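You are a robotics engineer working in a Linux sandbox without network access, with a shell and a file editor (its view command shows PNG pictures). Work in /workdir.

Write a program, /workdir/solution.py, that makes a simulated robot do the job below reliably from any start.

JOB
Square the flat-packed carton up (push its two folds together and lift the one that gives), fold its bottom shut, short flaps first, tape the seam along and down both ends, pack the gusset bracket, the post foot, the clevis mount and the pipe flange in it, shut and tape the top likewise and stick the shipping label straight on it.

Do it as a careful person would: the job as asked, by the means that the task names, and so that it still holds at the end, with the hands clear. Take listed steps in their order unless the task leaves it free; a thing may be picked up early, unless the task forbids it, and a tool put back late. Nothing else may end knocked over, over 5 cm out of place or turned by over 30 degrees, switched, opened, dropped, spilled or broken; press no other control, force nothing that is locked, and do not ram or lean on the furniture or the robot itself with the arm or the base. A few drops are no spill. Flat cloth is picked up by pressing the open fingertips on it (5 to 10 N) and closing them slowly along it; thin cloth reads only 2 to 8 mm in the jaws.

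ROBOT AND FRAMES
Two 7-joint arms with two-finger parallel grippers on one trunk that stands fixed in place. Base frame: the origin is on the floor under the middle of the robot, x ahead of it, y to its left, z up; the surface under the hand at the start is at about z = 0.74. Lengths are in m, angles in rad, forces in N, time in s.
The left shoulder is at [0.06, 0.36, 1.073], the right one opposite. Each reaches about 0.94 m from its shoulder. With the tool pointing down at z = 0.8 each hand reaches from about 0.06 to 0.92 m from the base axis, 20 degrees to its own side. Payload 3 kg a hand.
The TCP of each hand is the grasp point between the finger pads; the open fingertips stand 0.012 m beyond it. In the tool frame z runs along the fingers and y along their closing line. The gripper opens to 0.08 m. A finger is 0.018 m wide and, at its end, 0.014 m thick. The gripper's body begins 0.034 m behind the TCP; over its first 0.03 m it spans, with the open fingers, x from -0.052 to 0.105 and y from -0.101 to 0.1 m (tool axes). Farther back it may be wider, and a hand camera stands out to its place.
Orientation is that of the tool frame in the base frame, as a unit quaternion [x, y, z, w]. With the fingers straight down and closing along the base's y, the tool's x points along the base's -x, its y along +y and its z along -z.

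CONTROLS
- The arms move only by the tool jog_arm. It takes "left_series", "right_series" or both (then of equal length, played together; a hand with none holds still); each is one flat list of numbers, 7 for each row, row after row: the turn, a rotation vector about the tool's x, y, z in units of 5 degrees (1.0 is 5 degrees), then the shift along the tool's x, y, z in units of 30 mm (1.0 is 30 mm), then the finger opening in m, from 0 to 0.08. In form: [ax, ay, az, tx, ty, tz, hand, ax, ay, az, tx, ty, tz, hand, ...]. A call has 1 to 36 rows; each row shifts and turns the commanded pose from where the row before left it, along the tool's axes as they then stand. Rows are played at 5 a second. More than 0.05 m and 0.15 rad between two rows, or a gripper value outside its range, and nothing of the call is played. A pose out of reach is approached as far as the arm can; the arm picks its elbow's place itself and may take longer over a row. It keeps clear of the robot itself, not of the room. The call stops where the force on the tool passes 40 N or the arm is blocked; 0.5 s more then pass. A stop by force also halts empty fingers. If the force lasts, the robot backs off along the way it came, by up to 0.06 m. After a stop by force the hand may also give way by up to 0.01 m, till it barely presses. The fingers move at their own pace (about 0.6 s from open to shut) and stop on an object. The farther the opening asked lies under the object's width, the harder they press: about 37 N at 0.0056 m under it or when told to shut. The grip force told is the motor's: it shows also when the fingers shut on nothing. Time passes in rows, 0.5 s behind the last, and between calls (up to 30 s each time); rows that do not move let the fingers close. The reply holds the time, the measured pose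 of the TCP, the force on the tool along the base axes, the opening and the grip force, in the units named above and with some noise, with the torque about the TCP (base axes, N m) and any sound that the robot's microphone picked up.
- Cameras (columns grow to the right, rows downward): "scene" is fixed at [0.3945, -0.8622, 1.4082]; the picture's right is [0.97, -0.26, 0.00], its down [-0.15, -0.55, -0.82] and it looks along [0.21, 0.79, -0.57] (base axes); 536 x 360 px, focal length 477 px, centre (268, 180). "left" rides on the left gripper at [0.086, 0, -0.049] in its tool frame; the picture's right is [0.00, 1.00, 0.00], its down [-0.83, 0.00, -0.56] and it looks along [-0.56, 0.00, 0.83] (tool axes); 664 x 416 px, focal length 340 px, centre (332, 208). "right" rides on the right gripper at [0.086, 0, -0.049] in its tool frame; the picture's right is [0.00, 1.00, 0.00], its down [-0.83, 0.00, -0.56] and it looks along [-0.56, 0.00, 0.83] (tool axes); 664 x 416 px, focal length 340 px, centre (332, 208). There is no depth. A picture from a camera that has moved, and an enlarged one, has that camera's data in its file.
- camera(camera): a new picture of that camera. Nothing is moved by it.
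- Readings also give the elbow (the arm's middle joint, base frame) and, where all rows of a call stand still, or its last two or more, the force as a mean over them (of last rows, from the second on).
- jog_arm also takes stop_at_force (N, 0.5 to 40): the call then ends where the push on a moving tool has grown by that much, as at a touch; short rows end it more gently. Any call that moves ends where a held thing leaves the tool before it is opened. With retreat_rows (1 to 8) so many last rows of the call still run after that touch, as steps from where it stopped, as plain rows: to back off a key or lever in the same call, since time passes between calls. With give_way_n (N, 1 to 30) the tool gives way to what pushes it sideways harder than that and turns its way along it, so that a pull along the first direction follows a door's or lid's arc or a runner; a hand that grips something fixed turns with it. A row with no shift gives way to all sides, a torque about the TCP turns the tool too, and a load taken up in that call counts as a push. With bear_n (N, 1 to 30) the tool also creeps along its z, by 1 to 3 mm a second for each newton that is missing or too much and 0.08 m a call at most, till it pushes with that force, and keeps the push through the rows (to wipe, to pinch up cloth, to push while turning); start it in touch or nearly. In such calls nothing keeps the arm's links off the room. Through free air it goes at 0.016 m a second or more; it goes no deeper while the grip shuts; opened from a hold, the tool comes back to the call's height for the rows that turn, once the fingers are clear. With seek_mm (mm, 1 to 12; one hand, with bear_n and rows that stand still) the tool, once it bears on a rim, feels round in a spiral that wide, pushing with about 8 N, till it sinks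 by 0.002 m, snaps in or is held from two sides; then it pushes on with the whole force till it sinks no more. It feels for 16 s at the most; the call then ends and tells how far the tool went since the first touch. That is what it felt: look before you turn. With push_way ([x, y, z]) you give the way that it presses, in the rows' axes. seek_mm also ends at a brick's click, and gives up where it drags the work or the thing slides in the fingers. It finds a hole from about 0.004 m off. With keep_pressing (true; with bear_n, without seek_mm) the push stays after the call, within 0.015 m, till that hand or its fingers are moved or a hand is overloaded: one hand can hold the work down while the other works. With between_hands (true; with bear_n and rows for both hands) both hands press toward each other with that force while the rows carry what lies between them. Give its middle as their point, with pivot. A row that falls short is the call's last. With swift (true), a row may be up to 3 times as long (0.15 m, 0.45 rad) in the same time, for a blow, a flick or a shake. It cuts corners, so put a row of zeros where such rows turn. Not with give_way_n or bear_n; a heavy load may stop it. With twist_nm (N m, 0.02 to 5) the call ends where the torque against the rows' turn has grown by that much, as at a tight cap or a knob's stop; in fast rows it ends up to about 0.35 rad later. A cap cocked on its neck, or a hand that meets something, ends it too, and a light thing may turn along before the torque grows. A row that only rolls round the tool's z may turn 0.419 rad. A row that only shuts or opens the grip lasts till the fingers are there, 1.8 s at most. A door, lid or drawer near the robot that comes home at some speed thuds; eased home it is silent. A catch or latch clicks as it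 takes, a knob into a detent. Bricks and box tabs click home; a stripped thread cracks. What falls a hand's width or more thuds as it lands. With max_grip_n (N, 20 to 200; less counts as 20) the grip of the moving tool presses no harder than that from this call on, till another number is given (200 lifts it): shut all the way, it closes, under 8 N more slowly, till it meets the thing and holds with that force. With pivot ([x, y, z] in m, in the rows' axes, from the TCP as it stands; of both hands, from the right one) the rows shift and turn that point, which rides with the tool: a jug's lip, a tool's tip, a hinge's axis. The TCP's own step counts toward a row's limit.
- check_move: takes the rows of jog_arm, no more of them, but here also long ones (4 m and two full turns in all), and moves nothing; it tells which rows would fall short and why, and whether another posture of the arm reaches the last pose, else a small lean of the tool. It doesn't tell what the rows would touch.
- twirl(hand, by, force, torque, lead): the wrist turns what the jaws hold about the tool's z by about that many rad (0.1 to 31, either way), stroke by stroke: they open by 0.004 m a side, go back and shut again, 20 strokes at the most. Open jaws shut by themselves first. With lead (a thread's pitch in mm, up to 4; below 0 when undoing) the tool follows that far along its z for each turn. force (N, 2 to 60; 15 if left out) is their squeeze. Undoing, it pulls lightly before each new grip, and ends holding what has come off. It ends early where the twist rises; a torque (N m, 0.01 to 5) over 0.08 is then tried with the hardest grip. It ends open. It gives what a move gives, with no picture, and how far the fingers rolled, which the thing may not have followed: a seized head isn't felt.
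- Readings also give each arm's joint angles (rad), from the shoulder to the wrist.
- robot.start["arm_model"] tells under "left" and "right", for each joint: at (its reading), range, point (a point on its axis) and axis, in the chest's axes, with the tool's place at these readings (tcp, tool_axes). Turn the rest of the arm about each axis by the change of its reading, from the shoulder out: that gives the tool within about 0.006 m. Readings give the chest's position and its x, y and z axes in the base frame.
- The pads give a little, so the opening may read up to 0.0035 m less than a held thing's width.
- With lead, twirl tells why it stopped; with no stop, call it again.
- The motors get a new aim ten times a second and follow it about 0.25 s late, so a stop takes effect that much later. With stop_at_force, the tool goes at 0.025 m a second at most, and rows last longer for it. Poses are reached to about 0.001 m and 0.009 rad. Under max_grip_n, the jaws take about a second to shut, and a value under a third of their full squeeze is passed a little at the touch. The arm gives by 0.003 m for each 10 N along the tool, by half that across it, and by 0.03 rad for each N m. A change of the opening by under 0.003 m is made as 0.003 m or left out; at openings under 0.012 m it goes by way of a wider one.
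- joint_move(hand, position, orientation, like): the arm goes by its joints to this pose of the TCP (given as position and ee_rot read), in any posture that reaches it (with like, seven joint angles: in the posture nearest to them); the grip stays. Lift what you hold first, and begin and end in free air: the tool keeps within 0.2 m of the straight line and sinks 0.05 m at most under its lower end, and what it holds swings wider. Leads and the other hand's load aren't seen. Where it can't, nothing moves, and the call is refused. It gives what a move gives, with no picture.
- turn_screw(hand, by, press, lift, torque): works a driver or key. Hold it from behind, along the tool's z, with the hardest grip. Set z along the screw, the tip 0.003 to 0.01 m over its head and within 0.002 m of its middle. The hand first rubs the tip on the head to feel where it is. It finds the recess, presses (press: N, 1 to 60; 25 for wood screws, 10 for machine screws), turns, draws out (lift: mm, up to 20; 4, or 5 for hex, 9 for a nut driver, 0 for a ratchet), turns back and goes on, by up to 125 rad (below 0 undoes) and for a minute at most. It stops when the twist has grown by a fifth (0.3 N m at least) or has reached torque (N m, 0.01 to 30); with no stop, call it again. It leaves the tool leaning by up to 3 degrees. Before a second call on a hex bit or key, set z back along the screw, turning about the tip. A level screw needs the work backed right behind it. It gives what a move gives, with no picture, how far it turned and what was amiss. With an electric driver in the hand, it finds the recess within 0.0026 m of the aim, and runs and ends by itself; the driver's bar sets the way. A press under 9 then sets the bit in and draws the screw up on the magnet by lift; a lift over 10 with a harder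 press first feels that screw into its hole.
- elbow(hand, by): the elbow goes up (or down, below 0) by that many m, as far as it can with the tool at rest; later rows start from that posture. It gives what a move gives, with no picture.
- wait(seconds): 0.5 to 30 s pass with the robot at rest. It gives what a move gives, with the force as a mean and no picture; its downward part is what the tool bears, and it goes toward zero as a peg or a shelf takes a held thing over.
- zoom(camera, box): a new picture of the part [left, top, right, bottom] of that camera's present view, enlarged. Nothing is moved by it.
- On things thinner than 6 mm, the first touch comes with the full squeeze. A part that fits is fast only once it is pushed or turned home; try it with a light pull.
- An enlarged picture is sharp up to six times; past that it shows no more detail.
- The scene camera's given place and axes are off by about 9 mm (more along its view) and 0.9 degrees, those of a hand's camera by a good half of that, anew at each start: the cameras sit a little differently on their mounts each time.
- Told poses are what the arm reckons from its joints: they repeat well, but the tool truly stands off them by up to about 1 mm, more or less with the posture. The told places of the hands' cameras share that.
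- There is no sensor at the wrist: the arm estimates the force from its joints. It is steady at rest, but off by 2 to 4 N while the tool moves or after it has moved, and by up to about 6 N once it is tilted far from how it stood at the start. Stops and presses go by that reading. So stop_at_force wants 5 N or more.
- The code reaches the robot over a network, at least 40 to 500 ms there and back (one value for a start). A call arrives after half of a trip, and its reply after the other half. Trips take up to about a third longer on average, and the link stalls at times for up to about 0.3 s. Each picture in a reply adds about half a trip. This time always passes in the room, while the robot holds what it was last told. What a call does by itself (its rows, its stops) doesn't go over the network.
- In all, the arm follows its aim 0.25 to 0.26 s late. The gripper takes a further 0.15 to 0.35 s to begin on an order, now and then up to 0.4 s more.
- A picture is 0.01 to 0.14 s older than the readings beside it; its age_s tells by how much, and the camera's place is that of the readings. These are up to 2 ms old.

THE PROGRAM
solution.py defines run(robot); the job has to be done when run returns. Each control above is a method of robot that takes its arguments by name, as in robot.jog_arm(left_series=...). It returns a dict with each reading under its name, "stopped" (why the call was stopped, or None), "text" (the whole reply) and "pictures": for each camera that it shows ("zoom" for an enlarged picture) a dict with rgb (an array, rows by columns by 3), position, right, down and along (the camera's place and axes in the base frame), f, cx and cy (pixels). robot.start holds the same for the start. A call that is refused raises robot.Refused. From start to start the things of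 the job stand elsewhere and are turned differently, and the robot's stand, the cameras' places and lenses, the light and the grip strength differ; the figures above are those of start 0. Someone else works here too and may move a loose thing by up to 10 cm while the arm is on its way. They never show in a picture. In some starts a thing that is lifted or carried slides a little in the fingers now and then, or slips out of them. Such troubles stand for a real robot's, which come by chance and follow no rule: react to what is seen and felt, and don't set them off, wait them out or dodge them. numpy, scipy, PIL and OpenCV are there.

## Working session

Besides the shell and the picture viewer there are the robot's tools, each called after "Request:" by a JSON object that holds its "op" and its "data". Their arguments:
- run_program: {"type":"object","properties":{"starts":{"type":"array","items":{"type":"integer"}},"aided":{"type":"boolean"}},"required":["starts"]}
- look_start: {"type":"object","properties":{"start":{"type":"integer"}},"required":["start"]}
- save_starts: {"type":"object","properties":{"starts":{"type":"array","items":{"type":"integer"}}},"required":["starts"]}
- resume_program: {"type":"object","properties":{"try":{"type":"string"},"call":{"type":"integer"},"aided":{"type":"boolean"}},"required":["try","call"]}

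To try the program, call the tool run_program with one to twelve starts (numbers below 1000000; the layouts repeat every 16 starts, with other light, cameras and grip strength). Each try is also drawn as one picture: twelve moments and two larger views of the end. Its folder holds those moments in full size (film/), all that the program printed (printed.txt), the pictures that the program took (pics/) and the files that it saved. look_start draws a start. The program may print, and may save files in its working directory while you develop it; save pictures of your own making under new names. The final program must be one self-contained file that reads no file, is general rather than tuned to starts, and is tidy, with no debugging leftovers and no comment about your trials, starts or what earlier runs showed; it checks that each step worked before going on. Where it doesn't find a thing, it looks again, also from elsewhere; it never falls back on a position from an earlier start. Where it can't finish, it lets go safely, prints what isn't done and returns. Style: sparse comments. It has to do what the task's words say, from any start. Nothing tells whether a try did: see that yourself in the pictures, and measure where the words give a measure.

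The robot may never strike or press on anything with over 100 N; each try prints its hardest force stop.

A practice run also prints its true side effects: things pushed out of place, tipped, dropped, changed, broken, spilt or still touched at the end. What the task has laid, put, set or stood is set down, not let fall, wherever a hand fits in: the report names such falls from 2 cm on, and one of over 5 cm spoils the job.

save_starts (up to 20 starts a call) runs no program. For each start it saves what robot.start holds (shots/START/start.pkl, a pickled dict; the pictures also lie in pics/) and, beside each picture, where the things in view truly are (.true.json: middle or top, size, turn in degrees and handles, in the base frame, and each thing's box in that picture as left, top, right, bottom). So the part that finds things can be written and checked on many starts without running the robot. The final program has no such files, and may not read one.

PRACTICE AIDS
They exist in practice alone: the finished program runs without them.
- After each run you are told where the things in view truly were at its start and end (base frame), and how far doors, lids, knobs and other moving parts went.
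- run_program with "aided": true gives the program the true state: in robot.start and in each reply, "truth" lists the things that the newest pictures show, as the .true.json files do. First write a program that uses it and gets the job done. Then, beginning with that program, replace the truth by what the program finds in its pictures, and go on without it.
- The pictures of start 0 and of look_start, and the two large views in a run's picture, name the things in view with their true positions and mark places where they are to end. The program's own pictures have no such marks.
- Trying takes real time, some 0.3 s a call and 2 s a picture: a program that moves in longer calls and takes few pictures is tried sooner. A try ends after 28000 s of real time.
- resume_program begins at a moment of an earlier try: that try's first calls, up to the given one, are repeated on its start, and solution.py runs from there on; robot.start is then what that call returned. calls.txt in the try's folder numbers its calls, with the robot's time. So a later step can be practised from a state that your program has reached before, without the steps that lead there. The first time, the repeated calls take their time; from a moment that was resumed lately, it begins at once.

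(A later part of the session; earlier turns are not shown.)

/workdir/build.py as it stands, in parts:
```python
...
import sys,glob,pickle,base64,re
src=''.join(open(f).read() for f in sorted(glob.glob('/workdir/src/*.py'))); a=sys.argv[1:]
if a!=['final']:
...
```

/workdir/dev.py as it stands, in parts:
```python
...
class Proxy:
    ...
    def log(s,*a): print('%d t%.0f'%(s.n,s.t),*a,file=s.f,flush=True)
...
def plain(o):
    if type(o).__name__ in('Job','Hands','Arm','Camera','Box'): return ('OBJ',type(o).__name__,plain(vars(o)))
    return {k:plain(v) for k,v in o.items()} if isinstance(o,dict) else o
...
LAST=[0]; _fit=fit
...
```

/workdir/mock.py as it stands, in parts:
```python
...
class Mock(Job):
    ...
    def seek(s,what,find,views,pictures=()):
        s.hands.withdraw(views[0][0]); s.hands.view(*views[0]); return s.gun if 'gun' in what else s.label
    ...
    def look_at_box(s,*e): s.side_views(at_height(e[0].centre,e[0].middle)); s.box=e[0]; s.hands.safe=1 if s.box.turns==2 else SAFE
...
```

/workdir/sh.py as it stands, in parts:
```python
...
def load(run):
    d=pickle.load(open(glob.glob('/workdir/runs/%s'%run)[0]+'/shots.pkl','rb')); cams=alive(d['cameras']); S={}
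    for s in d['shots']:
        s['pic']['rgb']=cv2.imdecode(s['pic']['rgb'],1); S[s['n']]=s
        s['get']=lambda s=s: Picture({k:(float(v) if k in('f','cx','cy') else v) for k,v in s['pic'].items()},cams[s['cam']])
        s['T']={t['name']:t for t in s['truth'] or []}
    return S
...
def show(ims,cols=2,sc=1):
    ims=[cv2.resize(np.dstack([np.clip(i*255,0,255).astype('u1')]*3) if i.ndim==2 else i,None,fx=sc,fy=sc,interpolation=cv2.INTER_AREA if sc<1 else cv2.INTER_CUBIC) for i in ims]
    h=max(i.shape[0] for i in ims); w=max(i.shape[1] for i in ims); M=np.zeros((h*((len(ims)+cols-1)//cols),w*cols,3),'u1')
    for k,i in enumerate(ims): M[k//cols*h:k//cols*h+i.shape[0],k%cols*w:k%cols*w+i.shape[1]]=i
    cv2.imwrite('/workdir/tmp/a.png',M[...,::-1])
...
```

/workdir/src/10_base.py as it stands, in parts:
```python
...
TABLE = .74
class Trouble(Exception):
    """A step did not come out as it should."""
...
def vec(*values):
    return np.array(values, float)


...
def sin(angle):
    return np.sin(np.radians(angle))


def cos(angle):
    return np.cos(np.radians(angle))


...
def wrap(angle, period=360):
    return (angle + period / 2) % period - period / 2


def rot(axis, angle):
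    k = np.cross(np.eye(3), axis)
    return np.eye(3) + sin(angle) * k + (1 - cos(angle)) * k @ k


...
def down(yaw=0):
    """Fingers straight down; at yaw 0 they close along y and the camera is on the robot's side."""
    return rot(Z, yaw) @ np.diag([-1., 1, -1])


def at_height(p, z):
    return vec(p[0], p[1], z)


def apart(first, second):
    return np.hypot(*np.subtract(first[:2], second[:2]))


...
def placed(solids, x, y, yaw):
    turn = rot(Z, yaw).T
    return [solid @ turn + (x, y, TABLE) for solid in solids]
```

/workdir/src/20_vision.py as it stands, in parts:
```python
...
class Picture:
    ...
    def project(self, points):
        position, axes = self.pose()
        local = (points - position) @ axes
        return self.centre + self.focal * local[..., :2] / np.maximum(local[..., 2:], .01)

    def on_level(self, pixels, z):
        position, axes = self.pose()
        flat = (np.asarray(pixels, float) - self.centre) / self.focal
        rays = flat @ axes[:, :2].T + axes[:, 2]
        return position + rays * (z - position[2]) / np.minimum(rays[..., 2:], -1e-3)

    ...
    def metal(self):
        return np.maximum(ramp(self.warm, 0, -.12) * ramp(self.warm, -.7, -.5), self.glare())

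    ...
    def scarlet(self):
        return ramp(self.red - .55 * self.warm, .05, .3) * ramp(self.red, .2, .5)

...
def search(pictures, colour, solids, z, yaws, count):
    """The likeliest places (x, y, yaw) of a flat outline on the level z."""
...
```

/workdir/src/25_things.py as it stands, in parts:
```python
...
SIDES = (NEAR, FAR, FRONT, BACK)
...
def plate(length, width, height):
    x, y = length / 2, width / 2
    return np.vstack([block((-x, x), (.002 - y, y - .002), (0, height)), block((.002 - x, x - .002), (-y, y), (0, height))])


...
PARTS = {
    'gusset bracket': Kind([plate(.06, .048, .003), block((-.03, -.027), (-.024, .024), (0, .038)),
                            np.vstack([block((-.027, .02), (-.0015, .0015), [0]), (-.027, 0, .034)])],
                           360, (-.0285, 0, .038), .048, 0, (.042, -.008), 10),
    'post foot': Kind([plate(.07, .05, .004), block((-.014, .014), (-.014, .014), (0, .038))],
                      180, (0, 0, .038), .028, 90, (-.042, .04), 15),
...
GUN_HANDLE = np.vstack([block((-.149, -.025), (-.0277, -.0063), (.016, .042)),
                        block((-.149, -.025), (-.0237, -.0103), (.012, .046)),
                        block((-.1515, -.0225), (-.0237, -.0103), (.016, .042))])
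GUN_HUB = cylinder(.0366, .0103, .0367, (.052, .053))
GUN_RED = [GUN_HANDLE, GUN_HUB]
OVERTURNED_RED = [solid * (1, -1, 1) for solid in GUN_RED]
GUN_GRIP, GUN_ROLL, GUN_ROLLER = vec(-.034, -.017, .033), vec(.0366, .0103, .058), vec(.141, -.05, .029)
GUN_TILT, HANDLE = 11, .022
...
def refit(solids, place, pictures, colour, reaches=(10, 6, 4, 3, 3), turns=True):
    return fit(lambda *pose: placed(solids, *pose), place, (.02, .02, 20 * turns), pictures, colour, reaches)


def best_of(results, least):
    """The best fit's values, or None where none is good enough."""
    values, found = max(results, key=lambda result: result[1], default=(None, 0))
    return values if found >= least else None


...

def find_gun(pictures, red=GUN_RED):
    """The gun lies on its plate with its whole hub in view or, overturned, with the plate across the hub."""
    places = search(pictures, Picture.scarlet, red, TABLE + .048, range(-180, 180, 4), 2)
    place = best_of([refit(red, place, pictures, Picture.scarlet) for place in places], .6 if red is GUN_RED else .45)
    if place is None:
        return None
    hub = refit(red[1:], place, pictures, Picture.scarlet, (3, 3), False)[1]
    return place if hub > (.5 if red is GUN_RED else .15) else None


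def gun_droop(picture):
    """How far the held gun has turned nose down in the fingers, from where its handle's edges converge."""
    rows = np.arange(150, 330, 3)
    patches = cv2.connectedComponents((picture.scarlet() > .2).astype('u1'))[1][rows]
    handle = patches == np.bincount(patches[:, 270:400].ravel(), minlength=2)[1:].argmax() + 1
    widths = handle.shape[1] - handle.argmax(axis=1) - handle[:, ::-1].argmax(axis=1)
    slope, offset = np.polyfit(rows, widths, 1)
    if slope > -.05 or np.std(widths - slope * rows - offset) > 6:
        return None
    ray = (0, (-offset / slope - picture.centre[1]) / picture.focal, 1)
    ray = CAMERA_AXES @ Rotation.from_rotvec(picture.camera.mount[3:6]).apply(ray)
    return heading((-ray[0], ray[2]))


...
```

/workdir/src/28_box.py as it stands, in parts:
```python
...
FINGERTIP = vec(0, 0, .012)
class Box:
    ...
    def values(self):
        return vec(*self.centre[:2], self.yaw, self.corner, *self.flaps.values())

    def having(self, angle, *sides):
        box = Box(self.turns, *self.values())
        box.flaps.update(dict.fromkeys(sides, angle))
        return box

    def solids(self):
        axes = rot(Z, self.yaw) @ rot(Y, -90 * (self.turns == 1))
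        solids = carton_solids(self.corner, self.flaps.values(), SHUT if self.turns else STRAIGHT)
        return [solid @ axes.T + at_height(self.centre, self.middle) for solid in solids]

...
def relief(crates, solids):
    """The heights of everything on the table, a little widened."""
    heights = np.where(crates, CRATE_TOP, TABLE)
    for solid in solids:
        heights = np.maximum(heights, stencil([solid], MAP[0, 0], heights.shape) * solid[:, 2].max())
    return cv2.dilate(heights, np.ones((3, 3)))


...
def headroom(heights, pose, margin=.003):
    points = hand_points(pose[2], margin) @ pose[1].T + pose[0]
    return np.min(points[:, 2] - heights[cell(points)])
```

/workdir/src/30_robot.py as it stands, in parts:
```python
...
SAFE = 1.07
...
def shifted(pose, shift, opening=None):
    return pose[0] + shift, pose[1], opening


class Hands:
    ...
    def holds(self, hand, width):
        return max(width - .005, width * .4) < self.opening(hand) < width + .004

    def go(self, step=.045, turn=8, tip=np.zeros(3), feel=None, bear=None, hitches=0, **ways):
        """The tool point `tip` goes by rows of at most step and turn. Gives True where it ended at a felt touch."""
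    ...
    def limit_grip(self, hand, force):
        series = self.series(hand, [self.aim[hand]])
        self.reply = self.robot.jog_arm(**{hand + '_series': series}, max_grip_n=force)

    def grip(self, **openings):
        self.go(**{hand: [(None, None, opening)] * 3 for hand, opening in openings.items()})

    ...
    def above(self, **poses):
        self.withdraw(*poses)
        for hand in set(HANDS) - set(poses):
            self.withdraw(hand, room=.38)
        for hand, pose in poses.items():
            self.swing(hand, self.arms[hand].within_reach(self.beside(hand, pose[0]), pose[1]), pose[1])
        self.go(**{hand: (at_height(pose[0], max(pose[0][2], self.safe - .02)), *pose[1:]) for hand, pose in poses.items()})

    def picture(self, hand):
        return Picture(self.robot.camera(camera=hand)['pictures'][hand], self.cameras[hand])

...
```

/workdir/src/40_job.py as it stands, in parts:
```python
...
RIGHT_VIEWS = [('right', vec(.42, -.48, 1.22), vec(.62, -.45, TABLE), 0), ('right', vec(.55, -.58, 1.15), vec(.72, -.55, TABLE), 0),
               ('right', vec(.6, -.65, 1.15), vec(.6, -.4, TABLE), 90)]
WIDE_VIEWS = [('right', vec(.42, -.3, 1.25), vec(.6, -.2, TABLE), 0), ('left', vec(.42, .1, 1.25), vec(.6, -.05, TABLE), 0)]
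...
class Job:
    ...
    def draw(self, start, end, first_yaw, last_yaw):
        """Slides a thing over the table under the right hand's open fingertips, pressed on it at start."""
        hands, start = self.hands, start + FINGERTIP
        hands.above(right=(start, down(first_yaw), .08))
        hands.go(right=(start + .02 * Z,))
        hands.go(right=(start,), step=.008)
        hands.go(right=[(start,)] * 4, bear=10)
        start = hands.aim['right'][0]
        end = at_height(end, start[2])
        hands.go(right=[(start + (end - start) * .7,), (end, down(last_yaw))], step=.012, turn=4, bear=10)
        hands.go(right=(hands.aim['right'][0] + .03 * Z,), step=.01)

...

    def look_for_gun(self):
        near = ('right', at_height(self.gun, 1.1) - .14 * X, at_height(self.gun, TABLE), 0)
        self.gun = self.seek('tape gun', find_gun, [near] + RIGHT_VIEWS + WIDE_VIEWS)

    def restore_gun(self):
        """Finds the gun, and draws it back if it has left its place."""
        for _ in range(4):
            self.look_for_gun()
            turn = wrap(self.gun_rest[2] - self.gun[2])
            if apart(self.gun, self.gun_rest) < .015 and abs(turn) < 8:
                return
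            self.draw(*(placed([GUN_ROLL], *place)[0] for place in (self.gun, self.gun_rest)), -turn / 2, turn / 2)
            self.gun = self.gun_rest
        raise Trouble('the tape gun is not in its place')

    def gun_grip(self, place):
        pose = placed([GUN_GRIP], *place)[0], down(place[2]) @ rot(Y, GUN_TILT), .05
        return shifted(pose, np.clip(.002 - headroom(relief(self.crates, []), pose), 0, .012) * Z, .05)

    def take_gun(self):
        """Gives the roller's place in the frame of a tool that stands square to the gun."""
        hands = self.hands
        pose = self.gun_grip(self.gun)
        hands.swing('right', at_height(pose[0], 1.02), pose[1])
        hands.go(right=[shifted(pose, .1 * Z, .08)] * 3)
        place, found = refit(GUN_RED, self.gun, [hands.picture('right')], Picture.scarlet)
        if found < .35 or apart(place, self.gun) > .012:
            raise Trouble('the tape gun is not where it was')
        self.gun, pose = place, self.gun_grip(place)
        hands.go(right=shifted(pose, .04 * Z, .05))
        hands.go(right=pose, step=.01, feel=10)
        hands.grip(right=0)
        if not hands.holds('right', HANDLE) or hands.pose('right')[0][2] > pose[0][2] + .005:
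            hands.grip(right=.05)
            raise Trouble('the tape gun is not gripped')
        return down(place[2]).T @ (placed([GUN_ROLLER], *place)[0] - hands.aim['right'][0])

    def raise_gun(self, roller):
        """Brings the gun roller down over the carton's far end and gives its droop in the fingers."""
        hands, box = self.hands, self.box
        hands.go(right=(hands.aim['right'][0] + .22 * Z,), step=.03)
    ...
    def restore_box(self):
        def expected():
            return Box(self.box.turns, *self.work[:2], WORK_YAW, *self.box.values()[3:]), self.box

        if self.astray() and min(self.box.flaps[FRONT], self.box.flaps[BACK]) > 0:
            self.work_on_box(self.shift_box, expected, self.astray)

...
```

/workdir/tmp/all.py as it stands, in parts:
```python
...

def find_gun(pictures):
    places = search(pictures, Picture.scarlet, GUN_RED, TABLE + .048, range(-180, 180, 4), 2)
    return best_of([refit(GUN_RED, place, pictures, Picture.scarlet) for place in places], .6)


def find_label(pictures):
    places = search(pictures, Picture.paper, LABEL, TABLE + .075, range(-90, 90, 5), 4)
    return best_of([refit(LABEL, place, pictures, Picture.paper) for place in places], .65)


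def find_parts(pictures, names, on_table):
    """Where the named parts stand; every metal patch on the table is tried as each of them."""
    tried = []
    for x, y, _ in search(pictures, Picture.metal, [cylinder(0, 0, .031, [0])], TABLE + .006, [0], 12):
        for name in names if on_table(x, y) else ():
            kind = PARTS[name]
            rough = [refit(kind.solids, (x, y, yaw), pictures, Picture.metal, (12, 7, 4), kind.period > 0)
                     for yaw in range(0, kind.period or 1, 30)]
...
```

```bash
cd /workdir && cat > tmp/e.py <<'E'
import sys; sys.path.insert(0,'/workdir'); from ed import *
sub('40','    def look_for_gun(','    def gun_grip(','''    def look_for_gun(self):
        """Gives True where the gun lies overturned."""
        def find(pictures):
            for red in (GUN_RED, OVERTURNED_RED)[:len(pictures)]:
                place = find_gun(pictures, red)
                if place is not None:
                    return place, red is OVERTURNED_RED
            return None

        near = ('right', at_height(self.gun, 1.1) - .14 * X, at_height(self.gun, TABLE), 0)
        self.gun, overturned = self.seek('tape gun', find, [near] + RIGHT_VIEWS + WIDE_VIEWS)
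        return overturned

    def restore_gun(self):
        """Finds the gun, and puts it back as it lay if it has left its place."""
        for _ in range(6):
            overturned = self.look_for_gun()
            turn, slack = wrap(self.gun_rest[2] - self.gun[2]), 1 + overturned
            if apart(self.gun, self.gun_rest) > .015 * slack or abs(turn) > 8 * slack:
                self.draw_gun(GUN_ROLL * (1, -1 if overturned else 1, 1), turn)
            elif overturned:
                self.turn_gun_over()
            else:
                return
            self.gun = self.gun_rest
        raise Trouble('the tape gun is not in its place')

    def draw_gun(self, roll, turn):
        start, end = (placed([roll], *place)[0] for place in (self.gun, self.gun_rest))
        heights = relief(self.crates, self.box.solids() if self.box else [])
        yaws = [yaw for yaw in range(-75, 200, 15) if -80 < yaw + turn < 200]
        yaw = max(yaws, key=lambda yaw: min(headroom(heights, (start + FINGERTIP, down(yaw), .08)), 0) - 1e-6 * abs(yaw + turn / 2))
        self.draw(start, end, yaw, yaw + turn)

    def turn_gun_over(self):
        """Held loosely by the end of its handle, the gun swings through the fingers and is laid on its other side."""
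        hands, yaw = self.hands, self.gun_rest[2]

        def arc(place, side, turn, angles):
            return [(placed([vec(.153 - .29 * cos(angle), .017 * side, .29 * sin(angle))], *place)[0], down(place[2] + turn))
                    for angle in angles]

        lifting, laying = arc(self.gun, 1, 0, range(7, 68, 5)), arc(self.gun_rest, -1, 180, range(77, 6, -5))
        hands.above(right=(*lifting[0], .05))
        hands.go(right=shifted(lifting[0], .04 * Z))
        hands.go(right=lifting[0], step=.01, feel=10)
        hands.limit_grip('right', 20)
        try:
            hands.go(right=[(None, None, 0)] * 8)
            if not hands.holds('right', HANDLE):
                raise Trouble('the tape gun is not gripped')
            top = at_height(laying[2][0], 1.13)
            hands.go(right=lifting + [(top,), (top, down(yaw + 90)), (top, down(yaw + 90) @ rot(Y, -65))], step=.02, turn=5)
            hands.go(right=[(top, down(yaw + 90)), (top, laying[0][1])] + laying, step=.015, turn=5)
        finally:
            hands.grip(right=.05)
            hands.limit_grip('right', 200)
        hands.go(right=(hands.aim['right'][0] + .15 * Z,))

''')
ed('40','''        hands.go(right=[(start + (end - start) * .7,), (end, down(last_yaw))], step=.012, turn=4, bear=10)
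''','''        hands.go(right=[(start + (end - start) * .7,), (None, down((first_yaw + last_yaw) / 2)), (end, down(last_yaw))],
                 step=.012, turn=4, bear=10)
''') if 0 else 0
E
python3 tmp/e.py; python3 - <<'E'
import pickle
print({n:v[0] for n,v in pickle.load(open('/workdir/runs/054_start12/states.pkl','rb')).items() if n>170})
E
cat build.py; sed -n '/^18[3-9] /p' runs/054_start12/calls.txt
```

```text
{181: 'raise_gun', 184: 'put_gun_back', 194: 'shut_and_tape', 218: 'shut_and_tape'}
#!/usr/bin/env python3
"""build.py final | build.py [-r try:call,...] [-w names] ['code using job,P']"""
import sys,glob,pickle,base64,re
src=''.join(open(f).read() for f in sorted(glob.glob('/workdir/src/*.py'))); a=sys.argv[1:]
if a!=['final']:
    R=[]; W=[]
    while a and a[0] in('-r','-w'):
        if a[0]=='-w': W=a[1].split(',')
        else:
            for x in a[1].split(','):
                t,n=x.split(':'); d=glob.glob('/workdir/runs/%s*'%t)[0]; name,b=pickle.load(open(d+'/states.pkl','rb'))[int(n)]
                tm=float(re.search(r'^%s t(\d+) '%n,open(d+'/log.txt').read(),re.M)[1]); R.append((tm,int(n),base64.b64encode(b).decode())); print(d,name,tm)
        a=a[2:]
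    code=a[0] if a else 'for name,step in job.steps(): step()'
    src+='\nRESUME=%r\nWATCH=%r\n'%(R,W)+open('/workdir/dev.py').read()+'def main(job,P):\n'+''.join('    '+l+'\n' for l in code.split('\n'))
compile(src,'solution.py','exec'); open('/workdir/solution.py','w').write(src); print(len(src))
183 345.5 s jog_arm
184 345.6 s camera
185 347.9 s jog_arm
186 350.9 s jog_arm
187 355.0 s jog_arm
188 358.7 s joint_move
189 360.3 s jog_arm
```

```bash
cd /workdir && cat > tmp/t.txt <<'E'
h=job.hands; h.rips=0; h.safe=SAFE; job.gun_rest=job.gun; job.kinds=dict(PARTS); job.upset=set(); job.packed=[]
P.log('rest',job.gun_rest)
job.look_at_box(job.box.having(45,*SIDES))
old=Job.look_for_gun
def look(job):
    try: o=old(job); P.log('found',o,job.gun.round(3),LAST)
    except Trouble: o=None; P.log('not found')
    t=P.truth['red tape gun']; P.log('true',t['centre'],t['yaw'],t['tilt'],P.n-t['n'])
    if o is None: o=t['tilt']>90; job.gun=vec(*t['centre'][:2],t['yaw'])
    return o
Job.look_for_gun=look
job.restore_gun()
job.look_at_box(job.box)
job.restore_box()
E
./build.py -r 054_start12:194 -w turn_gun_over,draw_gun "$(cat tmp/t.txt)"
```

```text
/workdir/runs/054_start12 shut_and_tape 364.0
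105635
```

Request:
{"op": "resume_program", "data": {"try": "054_start12", "call": 194, "aided": true}}

```text
start 12: the program ran to its end; ended at 454 s after 53 calls; force stops 0; side effects: none; picture: runs/077_start12/film.png
truly, at the start (base frame, m): flat-packed carton middle [0.49, -0.084, 0.742], turned -78.0 degrees; gusset bracket middle [0.54, 0.106, 0.759], turned -42.0 degrees; flat-packed carton inside top [0.446, -0.093, 0.818], turned -78.0 degrees; post foot middle [0.427, 0.19, 0.759], turned 157.0 degrees; clevis mount middle [0.383, 0.286, 0.759], turned -78.0 degrees; pipe flange middle [0.569, 0.214, 0.758], turned -164.0 degrees; shipping label middle [0.671, 0.179, 0.815], turned -112.0 degrees; flat-packed carton left top flap middle [0.567, -0.037, 0.748], turned to 0.0 degrees (shut 90.0, open 0.0); flat-packed carton front top flap middle [0.577, -0.066, 0.742], turned to 0.0 degrees (shut 90.0, open 0.0); flat-packed carton back top flap middle [0.607, -0.213, 0.751], turned to 0.0 degrees (shut 90.0, open 0.0); flat-packed carton left wall middle [0.484, -0.054, 0.748], turned to 2.0 degrees (shut 90.0, open 0.0); flat-packed carton back wall middle [0.52, -0.23, 0.751], turned to 178.0 degrees (shut 90.0, open 0.0); small crate middle [0.61, 0.43, 0.777], turned 1.0 degrees; flat-packed carton right wall middle [0.526, -0.26, 0.744], turned to 2.0 degrees (shut 90.0, open 0.0); flat-packed carton left bottom flap middle [0.401, -0.071, 0.748], turned to 0.0 degrees (shut 90.0, open 0.0); flat-packed carton front bottom flap middle [0.403, -0.101, 0.742], turned to 0.0 degrees (shut 90.0, open 0.0)
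truly, at the end (base frame, m): flat-packed carton middle [0.585, -0.057, 0.866], turned 11.0 degrees; gusset bracket middle [0.526, 0.148, 0.759], turned -46.0 degrees; flat-packed carton inside top [0.571, 0.018, 0.911], turned 11.0 degrees; post foot middle [0.427, 0.19, 0.759], turned 157.0 degrees; clevis mount middle [0.383, 0.286, 0.759], turned -78.0 degrees; pipe flange middle [0.569, 0.214, 0.758], turned -164.0 degrees; shipping label middle [0.671, 0.179, 0.815], turned -112.0 degrees; flat-packed carton back bottom flap middle [0.569, 0.068, 0.943], turned to 46.7 degrees (shut 90.0, open 0.0); flat-packed carton back wall middle [0.564, 0.095, 0.866], turned to 92.6 degrees (shut 90.0, open 0.0); flat-packed carton left bottom flap middle [0.507, 0.005, 0.914], turned to 88.6 degrees (shut 90.0, open 0.0); flat-packed carton right bottom flap middle [0.642, 0.033, 0.914], turned to 88.6 degrees (shut 90.0, open 0.0); flat-packed carton front bottom flap middle [0.58, -0.03, 0.944], turned to 45.2 degrees (shut 90.0, open 0.0); red tape gun middle [0.561, -0.439, 0.767], turned 16.0 degrees; flat-packed carton left wall middle [0.469, 0.0, 0.866], turned to 87.4 degrees (shut 90.0, open 0.0); flat-packed carton back top flap middle [0.564, 0.095, 0.778], turned to 0.8 degrees (shut 90.0, open 0.0)
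truly, parts that move: flat-packed carton left top flap turns from 90 (shut) to 0 (open) degrees: 0 at the start, -1.3 to 0 on the way, -1.1 at the end; flat-packed carton front top flap turns from 90 (shut) to 0 (open) degrees: 0 at the start, 0 to 2.4 on the way, 0.1 at the end; flat-packed carton back top flap turns from 90 (shut) to 0 (open) degrees: 0 at the start, -0.5 to 1.2 on the way, 0.8 at the end; flat-packed carton left wall turns from 90 (shut) to 0 (open) degrees: 2 at the start, 2 to 135 on the way, 87.4 at the end; flat-packed carton back wall turns from 90 (shut) to 0 (open) degrees: 178 at the start, 45 to 178 on the way, 92.6 at the end; flat-packed carton right wall turns from 90 (shut) to 0 (open) degrees: 2 at the start, 2 to 135 on the way, 87.4 at the end; flat-packed carton left bottom flap turns from 90 (shut) to 0 (open) degrees: 0 at the start, -9.9 to 118.8 on the way, 88.6 at the end; flat-packed carton front bottom flap turns from 90 (shut) to 0 (open) degrees: 0 at the start, -108.4 to 89.9 on the way, 45.2 at the end
Traceback (most recent call last):
  File "solution.py", line 1866, in run
    try: main(job,P); P.log('DONE')
         ~~~~^^^^^^^
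  File "solution.py", line 1883, in main
    job.restore_gun()
    ~~~~~~~~~~~~~~~^^
  File "solution.py", line 1391, in restore_gun
    self.turn_gun_over()
    ~~~~~~~~~~~~~~~~~~^^
  File "solution.py", line 1833, in g
    P.states[P.n]=name,zlib.compress(pickle.dumps(plain(job))); h.robot=r; h.reply=reply
                                     ~~~~~~~~~~~~^^^^^^^^^^^^
_pickle.PicklingError: Can't pickle <class '<run_path>.Kind'>: import of module '<run_path>' failed
```

```bash
cd /workdir && sed -i "s/in('Job','Hands','Arm','Camera','Box')/in('Job','Hands','Arm','Camera','Box','Kind')/" dev.py; cut -c1-200 runs/077_start12/log.txt; cat > tmp/q.py <<'E'
exec(open('/workdir/sh.py').read())
S=load('077_start12'); k=[n for n in S if 'look_for_gun' in S[n]['where']]; print(k)
show([S[n]['pic']['rgb'] for n in k[-6:]],3,.6)
E
python3 tmp/q.py
```

```text
194 t364 rest [ 0.56331572 -0.43819241 16.18179421]
210 t377 look_at_box 0 [0.576  0.0196] [10 88 81 83 85 47] [0.63] | C[ 0.585 -0.057  0.866] y11 t90 bB:47 bw:93 fB:45 lB:89 lw:87 rB:89 rw:87 
230 t418 not found
230 t418 true [0.491, -0.184, 0.767] -37.0 176 16
247 t454 found True [ 0.56  -0.436 16.969] [0.34]
247 t454 true [0.561, -0.439, 0.767] 16.0 176 0
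247 t454 turn_gun_over
247 t454 Traceback (most recent call last):
  File "solution.py", line 1866, in run
    try: main(job,P); P.log('DONE')
         ~~~~^^^^^^^
  File "solution.py", line 1883, in main
    job.restore_gun()
    ~~~~~~~~~~~~~~~^^
  File "solution.py", line 1391, in restore_gun
    self.turn_gun_over()
    ~~~~~~~~~~~~~~~~~~^^
  File "solution.py", line 1833, in g
    P.states[P.n]=name,zlib.compress(pickle.dumps(plain(job))); h.robot=r; h.reply=reply
                                     ~~~~~~~~~~~~^^^^^^^^^^^^
_pickle.PicklingError: Can't pickle <class '<run_path>.Kind'>: import of module '<run_path>' failed

[214, 218, 221, 224, 227, 230, 243, 247]
```

View /workdir/tmp/a.png

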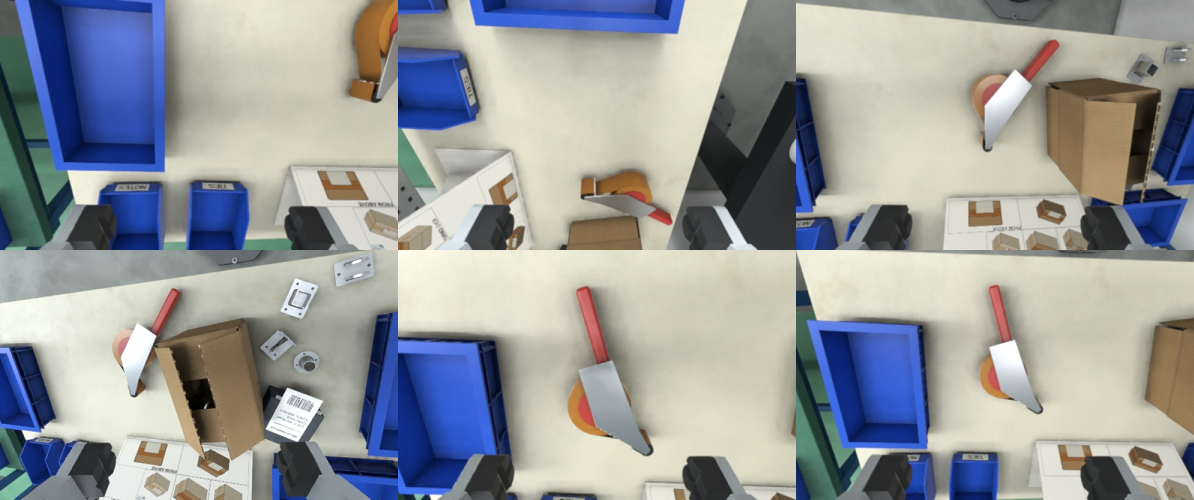

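```bash
cd /workdir && cat > tmp/q.py <<'E'
exec(open('/workdir/sh.py').read())
S=load('077_start12'); p=S[243]['get'](); t=S[243]['T']['red tape gun']; print(t)
m=(p.metal()>.5).astype('u1'); n,l=cv2.connectedComponents(m); c=p.project(placed([vec(0,.01,.058)],*t['centre'][:2],t['yaw'])[0]).astype(int)
k=(l==l[c[1],c[0]]).astype('u1'); C=cv2.approxPolyDP(cv2.convexHull(cv2.findContours(k,0,1)[0][0]),2.5,True)[:,0]
print(((p.on_level(C,.797)-vec(*t['centre'][:2],.797))@rot(Z,t['yaw'])*1000).round())
show([p.metal(),p.scarlet(),S[227]['get']().metal(),S[230]['get']().metal()],2,.6)
E
python3 tmp/q.py
```

```text
{'name': 'red tape gun', 'centre': [0.561, -0.439, 0.767], 'size': [0.307, 0.125, 0.058], 'yaw': 16.0, 'tilt': 176, 'foot_top_z': [0.727, 0.808], 'handles': [[0.467, -0.448, 0.761]]}
[[-40. -19.   0.]
 [-41.  32.   0.]
 [-38.  36.   0.]
 [141.  62.   0.]
 [150.  57.   0.]
 [148.  44.   0.]
 [ 92.  -4.   0.]
 [ 65. -20.   0.]]
```

View /workdir/tmp/a.png

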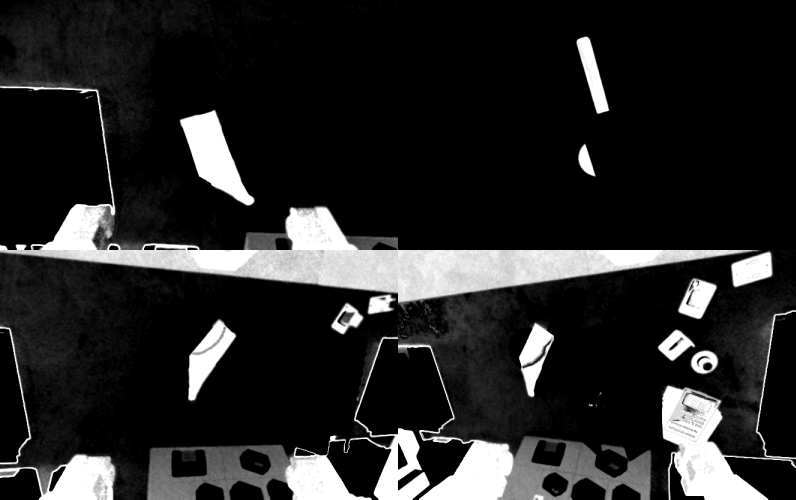

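```bash
cd /workdir && cat > tmp/e.py <<'E'
import sys; sys.path.insert(0,'/workdir'); from ed import *
ed('25','''OVERTURNED_RED = [solid * (1, -1, 1) for solid in GUN_RED]
''','''GUN_OVERTURNED = [GUN_HANDLE * (1, -1, 1),
                  np.array([(x, y, .057) for x, y in ((-.04, -.019), (-.04, .035), (.141, .06), (.146, .045), (.072, -.019))])]
''')
sub('25','def find_gun(','def gun_droop(','''def find_gun(pictures):
    places = search(pictures, Picture.scarlet, GUN_RED, TABLE + .048, range(-180, 180, 4), 2)
    place = best_of([refit(GUN_RED, place, pictures, Picture.scarlet) for place in places], .6)
    return place if place is not None and refit([GUN_HUB], place, pictures, Picture.scarlet, (3, 3), False)[1] > .5 else None


def find_overturned_gun(pictures):
    """On its wrong side the gun shows its handle and its steel plate."""
    def colour(picture):
        return np.maximum(picture.scarlet(), picture.metal())

    places = search(pictures, colour, GUN_OVERTURNED, TABLE + .052, range(-180, 180, 4), 4)
    results = [refit(GUN_OVERTURNED, place, pictures, colour, (14, 10, 6, 4, 3)) for place in places]
    return best_of([result for result in results if refit(GUN_OVERTURNED[:1], result[0], pictures, Picture.scarlet, (3,))[1] > .3], .45)


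''')
sub('40','''        def find(pictures):
            for red''','''        near = ('right', at_height(self.gun, 1.1)''','''        def find(pictures):
            for overturned, finder in enumerate((find_gun, find_overturned_gun)):
                place = finder(pictures[-2:])
                if place is not None:
                    return place, overturned
            return None

''')
E
python3 tmp/e.py; cat > tmp/q.py <<'E'
exec(open('/workdir/sh.py').read())
S=load('077_start12')
for ns in ((214,),(214,218),(218,221),(221,224),(224,227),(227,230),(243,),(243,247)):
    P=[S[n]['get']() for n in ns]; pl=find_overturned_gun(P); print(ns,find_gun(P),pl,pl is not None and refit(GUN_OVERTURNED,pl,P,lambda p:np.maximum(p.scarlet(),p.metal()),(3,))[1])
for r in ('076_start46','076_start43'):
  S=load(r); print([find_overturned_gun([s['get']()]) for s in S.values() if 'look_for_gun' in s['where']][:6])
E
python3 tmp/q.py;  ./build.py -r 054_start12:194 -w turn_gun_over,draw_gun "$(cat tmp/t.txt)"
```

```text
(214,) None None False
(214, 218) None None False
(218, 221) None [  0.47890667  -0.17810655 -36.75847678] 0.4827586206896552
(221, 224) None None False
(224, 227) None None False
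(227, 230) None [  0.48841358  -0.18554966 -38.42025446] 0.6163793103448276
(243,) None [ 0.56024167 -0.43895907 14.85082254] 0.6046511627906976
(243, 247) None [ 0.56031296 -0.43923667 15.41839239] 0.61
[None, None, None, None, None, None]
[None, None, None, None, None, None]
/workdir/runs/054_start12 shut_and_tape 364.0
106084
```

```bash
cd /workdir && sed -i 's/finder(pictures\[-2:\])/finder(pictures[-1:])/' src/40_job.py && ./build.py -r 054_start12:194 -w turn_gun_over,draw_gun "$(cat tmp/t.txt)"
```

```text
/workdir/runs/054_start12 shut_and_tape 364.0
106084
```

Request:
{"op": "resume_program", "data": {"try": "054_start12", "call": 194, "aided": true}}

```text
start 12: the program ran to its end; ended at 541 s after 92 calls; force stops 0; side effects: none; picture: runs/078_start12/film.png
truly, at the start (base frame, m): flat-packed carton middle [0.49, -0.084, 0.742], turned -78.0 degrees; gusset bracket middle [0.54, 0.106, 0.759], turned -42.0 degrees; flat-packed carton inside top [0.446, -0.093, 0.818], turned -78.0 degrees; post foot middle [0.427, 0.19, 0.759], turned 157.0 degrees; clevis mount middle [0.383, 0.286, 0.759], turned -78.0 degrees; pipe flange middle [0.569, 0.214, 0.758], turned -164.0 degrees; shipping label middle [0.671, 0.179, 0.815], turned -112.0 degrees; flat-packed carton left top flap middle [0.567, -0.037, 0.748], turned to 0.0 degrees (shut 90.0, open 0.0); flat-packed carton front top flap middle [0.577, -0.066, 0.742], turned to 0.0 degrees (shut 90.0, open 0.0); flat-packed carton back top flap middle [0.607, -0.213, 0.751], turned to 0.0 degrees (shut 90.0, open 0.0); flat-packed carton left wall middle [0.484, -0.054, 0.748], turned to 2.0 degrees (shut 90.0, open 0.0); flat-packed carton back wall middle [0.52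, -0.23, 0.751], turned to 178.0 degrees (shut 90.0, open 0.0); small crate middle [0.61, 0.43, 0.777], turned 1.0 degrees; flat-packed carton right wall middle [0.526, -0.26, 0.744], turned to 2.0 degrees (shut 90.0, open 0.0); flat-packed carton left bottom flap middle [0.401, -0.071, 0.748], turned to 0.0 degrees (shut 90.0, open 0.0); flat-packed carton front bottom flap middle [0.403, -0.101, 0.742], turned to 0.0 degrees (shut 90.0, open 0.0)
truly, at the end (base frame, m): flat-packed carton middle [0.529, -0.206, 0.866], turned -29.0 degrees; gusset bracket middle [0.526, 0.148, 0.759], turned -46.0 degrees; post foot middle [0.427, 0.19, 0.759], turned 157.0 degrees; clevis mount middle [0.383, 0.286, 0.759], turned -78.0 degrees; pipe flange middle [0.569, 0.214, 0.758], turned -164.0 degrees; shipping label middle [0.671, 0.179, 0.815], turned -112.0 degrees; flat-packed carton back bottom flap middle [0.596, -0.1, 0.943], turned to 46.7 degrees (shut 90.0, open 0.0); flat-packed carton left bottom flap middle [0.509, -0.109, 0.914], turned to 88.5 degrees (shut 90.0, open 0.0); flat-packed carton left wall middle [0.477, -0.088, 0.866], turned to 87.5 degrees (shut 90.0, open 0.0); flat-packed carton front bottom flap middle [0.542, -0.183, 0.944], turned to 45.2 degrees (shut 90.0, open 0.0); flat-packed carton back wall middle [0.61, -0.076, 0.866], turned to 92.5 degrees (shut 90.0, open 0.0); flat-packed carton right bottom flap middle [0.63, -0.173, 0.914], turned to 88.6 degrees (shut 90.0, open 0.0); flat-packed carton right wall middle [0.663, -0.193, 0.866], turned to 87.5 degrees (shut 90.0, open 0.0); red tape gun middle [0.564, -0.439, 0.769], turned 17.0 degrees; flat-packed carton left top flap middle [0.476, -0.088, 0.782], turned to -1.1 degrees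 (shut 90.0, open 0.0); flat-packed carton back top flap middle [0.61, -0.075, 0.778], turned to -0.9 degrees (shut 90.0, open 0.0)
truly, parts that move: flat-packed carton left top flap turns from 90 (shut) to 0 (open) degrees: 0 at the start, -1.1 to 0 on the way, -1.1 at the end; flat-packed carton front top flap turns from 90 (shut) to 0 (open) degrees: 0 at the start, 0 to 1.4 on the way, 1.4 at the end; flat-packed carton back top flap turns from 90 (shut) to 0 (open) degrees: 0 at the start, -0.9 to 0.8 on the way, -0.9 at the end; flat-packed carton left wall turns from 90 (shut) to 0 (open) degrees: 2 at the start, 2 to 87.5 on the way, 87.5 at the end; flat-packed carton back wall turns from 90 (shut) to 0 (open) degrees: 178 at the start, 92.5 to 178 on the way, 92.5 at the end; flat-packed carton right wall turns from 90 (shut) to 0 (open) degrees: 2 at the start, 2 to 87.5 on the way, 87.5 at the end; flat-packed carton left bottom flap turns from 90 (shut) to 0 (open) degrees: 0 at the start, 0 to 88.6 on the way, 88.5 at the end; flat-packed carton front bottom flap turns from 90 (shut) to 0 (open) degrees: 0 at the start, 0 to 45.2 on the way, 45.2 at the end
```

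```bash
cd /workdir && cut -c1-170 runs/078_start12/log.txt
```

```text
194 t364 rest [ 0.56331572 -0.43819241 16.18179421]
210 t377 look_at_box 0 [0.5756 0.0192] [10 88 85 83 86 47] [0.68] | C[ 0.585 -0.057  0.866] y11 t90 bB:47 bw:93 fB:45 lB:89 lw:87 rB:89 rw:87 
218 t392 found 1 [  0.494  -0.19  -36.641] [0.0]
218 t392 true [0.491, -0.184, 0.767] -37.0 176 4
230 t418 found 1 [ 0.552 -0.439 13.434] [0.0]
230 t418 true [0.553, -0.439, 0.767] 15.0 176 0
230 t418 turn_gun_over
240 t458   Q turn_gun_over right [ 0.69  0.15 -0.86  1.96  0.13  1.08 -3.64]
248 t478 found 0 [ 0.59  -0.448 13.75 ] [1.0]
248 t478 true [0.59, -0.449, 0.769] 14.0 0 0
260 t494 found 0 [ 0.565 -0.439 16.202] [1.0]
260 t494 true [0.564, -0.439, 0.769] 17.0 0 0
268 t502 look_at_box 0 [0.5752 0.0166] [10 87 51 84 47 46] [0.64] | C[ 0.585 -0.057  0.866] y11 t90 bB:47 bw:93 fB:45 lB:89 lw:87 rB:89 rw:87 
268 t502 shift_box
285 t538 look_at_box 0 [ 0.5695 -0.1405] [-30  89  77  84  45  47] [0.67] | C[ 0.529 -0.206  0.866] y-29 t90 bB:47 bw:92 fB:45 lB:88 lw:88 rB:89 rw:88 
285 t538 DONE
```

```bash
cd /workdir && cat > tmp/e.py <<'E'
import sys; sys.path.insert(0,'/workdir'); from ed import *
ed('40','''        hands, yaw = self.hands, self.gun_rest[2]
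''','''        hands, yaw = self.hands, min(self.gun_rest[2], 0)
''','''arc(self.gun_rest, -1, 180,''','''arc((*self.gun_rest[:2], yaw), -1, 180,''')
E
python3 tmp/e.py; ./build.py -w turn_gun_over
```

```text
97288
```

Request:
{"op": "run_program", "data": {"starts": [39,47,34,41,44,43,49,51,52,54,56,62], "aided": true}}

```text
start 39: the program ran to its end; ended at 988 s after 534 calls; force stops 0; side effects: none; picture: runs/079_start39/film.png
truly, at the start (base frame, m): flat-packed carton middle [0.703, -0.189, 0.742], turned -81.0 degrees; gusset bracket middle [0.591, 0.071, 0.759], turned 156.0 degrees; flat-packed carton inside top [0.659, -0.197, 0.818], turned -81.0 degrees; post foot middle [0.599, 0.184, 0.759], turned 151.0 degrees; clevis mount middle [0.724, 0.068, 0.759], turned 155.0 degrees; pipe flange middle [0.713, 0.153, 0.758], turned 149.0 degrees; shipping label middle [0.85, 0.06, 0.815], turned -90.0 degrees; flat-packed carton left bottom flap middle [0.614, -0.174, 0.748], turned to 0.0 degrees (shut 90.0, open 0.0); flat-packed carton front bottom flap middle [0.615, -0.204, 0.742], turned to 0.0 degrees (shut 90.0, open 0.0); flat-packed carton back bottom flap middle [0.64, -0.352, 0.751], turned to 0.0 degrees (shut 90.0, open 0.0); flat-packed carton left wall middle [0.698, -0.16, 0.748], turned to 2.0 degrees (shut 90.0, open 0.0); flat-packed carton right bottom flap middle [0.649, -0.381, 0.744], turned to -0.0 degrees (shut 90.0, open 0.0); flat-packed carton back wall middle [0.727, -0.337, 0.751], turned to 178.0 degrees (shut 90.0, open 0.0); flat-packed carton right wall middle [0.732, -0.367, 0.744], turned to 2.0 degrees (shut 90.0, open 0.0); small crate middle [0.81, 0.33, 0.777], turned 1.0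 degrees; flat-packed carton left top flap middle [0.781, -0.146, 0.748], turned to 0.0 degrees (shut 90.0, open 0.0)
truly, at the end (base frame, m): flat-packed carton middle [0.583, -0.222, 0.792], turned 151.0 degrees; shipping label middle [0.631, -0.121, 0.845], turned -120.0 degrees; flat-packed carton right top flap middle [0.558, -0.118, 0.839], turned to 89.8 degrees (shut 90.0, open 0.0); flat-packed carton back top flap middle [0.633, -0.118, 0.843], turned to 90.1 degrees (shut 90.0, open 0.0); flat-packed carton right wall middle [0.524, -0.101, 0.792], turned to 87.4 degrees (shut 90.0, open 0.0); flat-packed carton back wall middle [0.652, -0.084, 0.792], turned to 92.6 degrees (shut 90.0, open 0.0); flat-packed carton front top flap middle [0.601, -0.188, 0.843], turned to 90.1 degrees (shut 90.0, open 0.0); flat-packed carton left top flap middle [0.677, -0.188, 0.839], turned to 89.8 degrees (shut 90.0, open 0.0); red tape gun middle [0.762, -0.576, 0.769], turned 5.0 degrees; flat-packed carton left wall middle [0.711, -0.205, 0.792], turned to 87.4 degrees (shut 90.0, open 0.0)
truly, parts that move: flat-packed carton left bottom flap turns from 90 (shut) to 0 (open) degrees: 0 at the start, -9.8 to 119.6 on the way, 89.7 at the end; flat-packed carton front bottom flap turns from 90 (shut) to 0 (open) degrees: 0 at the start, -107.5 to 90.3 on the way, 90 at the end; flat-packed carton back bottom flap turns from 90 (shut) to 0 (open) degrees: 0 at the start, -105.5 to 90.3 on the way, 90 at the end; flat-packed carton left wall turns from 90 (shut) to 0 (open) degrees: 2 at the start, 2 to 135 on the way, 87.4 at the end; flat-packed carton right bottom flap turns from 90 (shut) to 0 (open) degrees: -0 at the start, -9.9 to 119.8 on the way, 89.7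 at the end; flat-packed carton back wall turns from 90 (shut) to 0 (open) degrees: 178 at the start, 45 to 178 on the way, 92.6 at the end; flat-packed carton right wall turns from 90 (shut) to 0 (open) degrees: 2 at the start, 2 to 135 on the way, 87.4 at the end; flat-packed carton left top flap turns from 90 (shut) to 0 (open) degrees: 0 at the start, -133.9 to 120.5 on the way, 89.8 at the end

start 47: the program ran to its end; ended at 1056 s after 557 calls; force stops 0; side effects: none; picture: runs/079_start47/film.png
truly, at the start (base frame, m): flat-packed carton middle [0.596, -0.159, 0.742], turned -114.0 degrees; gusset bracket middle [0.486, 0.034, 0.759], turned 119.0 degrees; flat-packed carton inside top [0.556, -0.141, 0.818], turned -114.0 degrees; post foot middle [0.481, 0.147, 0.759], turned 0.0 degrees; clevis mount middle [0.57, 0.084, 0.759], turned -72.0 degrees; pipe flange middle [0.592, 0.173, 0.758], turned 0.0 degrees; shipping label middle [0.697, 0.101, 0.815], turned -81.0 degrees; label feeder middle [0.722, 0.105, 0.777], turned -81.0 degrees; small crate middle [0.66, 0.38, 0.777], turned 1.0 degrees; flat-packed carton back wall middle [0.534, -0.296, 0.751], turned to 178.0 degrees (shut 90.0, open 0.0); flat-packed carton back bottom flap middle [0.453, -0.259, 0.751], turned to 0.0 degrees (shut 90.0, open 0.0); flat-packed carton right wall middle [0.522, -0.323, 0.744], turned to 2.0 degrees (shut 90.0, open 0.0); flat-packed carton right bottom flap middle [0.444, -0.288, 0.744], turned to -0.0 degrees (shut 90.0, open 0.0); flat-packed carton back top flap middle [0.615, -0.333, 0.751], turned to 0.0 degrees (shut 90.0, open 0.0); flat-packed carton left wall middle [0.609, -0.132, 0.748], turned to 2.0 degrees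 (shut 90.0, open 0.0); flat-packed carton front bottom flap middle [0.516, -0.123, 0.742], turned to 0.0 degrees (shut 90.0, open 0.0)
truly, at the end (base frame, m): flat-packed carton middle [0.537, -0.25, 0.792], turned 149.0 degrees; shipping label middle [0.591, -0.153, 0.845], turned -122.0 degrees; flat-packed carton right top flap middle [0.516, -0.146, 0.839], turned to 89.9 degrees (shut 90.0, open 0.0); flat-packed carton back top flap middle [0.591, -0.148, 0.843], turned to 90.2 degrees (shut 90.0, open 0.0); red tape gun middle [0.623, -0.49, 0.769], turned -7.0 degrees; flat-packed carton right wall middle [0.483, -0.127, 0.792], turned to 87.5 degrees (shut 90.0, open 0.0); flat-packed carton back wall middle [0.611, -0.116, 0.792], turned to 92.5 degrees (shut 90.0, open 0.0); flat-packed carton front top flap middle [0.557, -0.218, 0.843], turned to 90.2 degrees (shut 90.0, open 0.0); flat-packed carton left top flap middle [0.632, -0.22, 0.839], turned to 89.9 degrees (shut 90.0, open 0.0); label feeder middle [0.723, 0.105, 0.777], turned -81.0 degrees; flat-packed carton left wall middle [0.665, -0.238, 0.792], turned to 87.5 degrees (shut 90.0, open 0.0)
truly, parts that move: flat-packed carton back wall turns from 90 (shut) to 0 (open) degrees: 178 at the start, 45 to 178 on the way, 92.5 at the end; flat-packed carton back bottom flap turns from 90 (shut) to 0 (open) degrees: 0 at the start, -105.2 to 90.3 on the way, 90 at the end; flat-packed carton right wall turns from 90 (shut) to 0 (open) degrees: 2 at the start, 2 to 135 on the way, 87.5 at the end; flat-packed carton right bottom flap turns from 90 (shut) to 0 (open) degrees: -0 at the start, -9.8 to 121.5 on the way, 89.7 at the end; flat-packed carton back top flap turns from 90 (shut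) to 0 (open) degrees: 0 at the start, -135 to 90.3 on the way, 90.2 at the end; flat-packed carton left wall turns from 90 (shut) to 0 (open) degrees: 2 at the start, 2 to 135 on the way, 87.5 at the end; flat-packed carton front bottom flap turns from 90 (shut) to 0 (open) degrees: 0 at the start, -108.8 to 90.3 on the way, 90 at the end; flat-packed carton left bottom flap turns from 90 (shut) to 0 (open) degrees: 0 at the start, -9.6 to 119.1 on the way, 89.7 at the end

start 34: the program ran to its end; ended at 1323 s after 680 calls; force stops 0; side effects: none; picture: runs/079_start34/film.png
truly, at the start (base frame, m): flat-packed carton middle [0.728, -0.143, 0.742], turned -98.0 degrees; gusset bracket middle [0.659, 0.039, 0.759], turned -94.0 degrees; flat-packed carton inside top [0.683, -0.137, 0.818], turned -98.0 degrees; post foot middle [0.636, 0.136, 0.759], turned -84.0 degrees; clevis mount middle [0.77, 0.068, 0.759], turned 177.0 degrees; pipe flange middle [0.744, 0.152, 0.758], turned -90.0 degrees; shipping label middle [0.881, 0.11, 0.815], turned -74.0 degrees; flat-packed carton back bottom flap middle [0.618, -0.279, 0.751], turned to 0.0 degrees (shut 90.0, open 0.0); flat-packed carton back wall middle [0.706, -0.292, 0.751], turned to 178.0 degrees (shut 90.0, open 0.0); flat-packed carton back top flap middle [0.794, -0.305, 0.751], turned to 0.0 degrees (shut 90.0, open 0.0); flat-packed carton front bottom flap middle [0.64, -0.13, 0.742], turned to 0.0 degrees (shut 90.0, open 0.0); flat-packed carton left bottom flap middle [0.648, -0.101, 0.748], turned to 0.0 degrees (shut 90.0, open 0.0); flat-packed carton left wall middle [0.732, -0.114, 0.748], turned to 2.0 degrees (shut 90.0, open 0.0); flat-packed carton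 front top flap middle [0.816, -0.156, 0.742], turned to 0.0 degrees (shut 90.0, open 0.0); flat-packed carton left top flap middle [0.816, -0.126, 0.748], turned to 0.0 degrees (shut 90.0, open 0.0); red tape gun middle [0.81, -0.532, 0.769], turned -5.0 degrees
truly, at the end (base frame, m): flat-packed carton middle [0.588, -0.221, 0.792], turned 151.0 degrees; shipping label middle [0.638, -0.121, 0.845], turned -118.0 degrees; flat-packed carton right top flap middle [0.563, -0.118, 0.839], turned to 89.8 degrees (shut 90.0, open 0.0); flat-packed carton back top flap middle [0.638, -0.117, 0.843], turned to 90.1 degrees (shut 90.0, open 0.0); flat-packed carton right wall middle [0.529, -0.101, 0.792], turned to 87.4 degrees (shut 90.0, open 0.0); flat-packed carton back wall middle [0.656, -0.083, 0.792], turned to 92.6 degrees (shut 90.0, open 0.0); flat-packed carton front top flap middle [0.607, -0.188, 0.843], turned to 90.1 degrees (shut 90.0, open 0.0); flat-packed carton left top flap middle [0.682, -0.187, 0.839], turned to 89.8 degrees (shut 90.0, open 0.0); red tape gun middle [0.815, -0.534, 0.769], turned -6.0 degrees; flat-packed carton left wall middle [0.716, -0.203, 0.792], turned to 87.4 degrees (shut 90.0, open 0.0)
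truly, parts that move: flat-packed carton back bottom flap turns from 90 (shut) to 0 (open) degrees: 0 at the start, -103.9 to 90.3 on the way, 90 at the end; flat-packed carton back wall turns from 90 (shut) to 0 (open) degrees: 178 at the start, 45 to 178 on the way, 92.6 at the end; flat-packed carton back top flap turns from 90 (shut) to 0 (open) degrees: 0 at the start, -133.7 to 90.3 on the way, 90.1 at the end; flat-packed carton front bottom flap turns from 90 (shut) to 0 (open) degrees: 0 at the start, -109.3 to 90.3 on the way, 90 at the end; flat-packed carton left bottom flap turns from 90 (shut) to 0 (open) degrees: 0 at the start, -10 to 118.3 on the way, 89.7 at the end; flat-packed carton left wall turns from 90 (shut) to 0 (open) degrees: 2 at the start, 2 to 135 on the way, 87.4 at the end; flat-packed carton front top flap turns from 90 (shut) to 0 (open) degrees: 0 at the start, -132.7 to 90.3 on the way, 90.1 at the end; flat-packed carton left top flap turns from 90 (shut) to 0 (open) degrees: 0 at the start, -135.3 to 121.3 on the way, 89.8 at the end
Trying again: what was held has left the fingers
Trying again: the tape does not go down both ends
Trying again: what was held has left the fingers

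start 41: the program ran to its end; ended at 1074 s after 585 calls; force stops 0; side effects: none; picture: runs/079_start41/film.png
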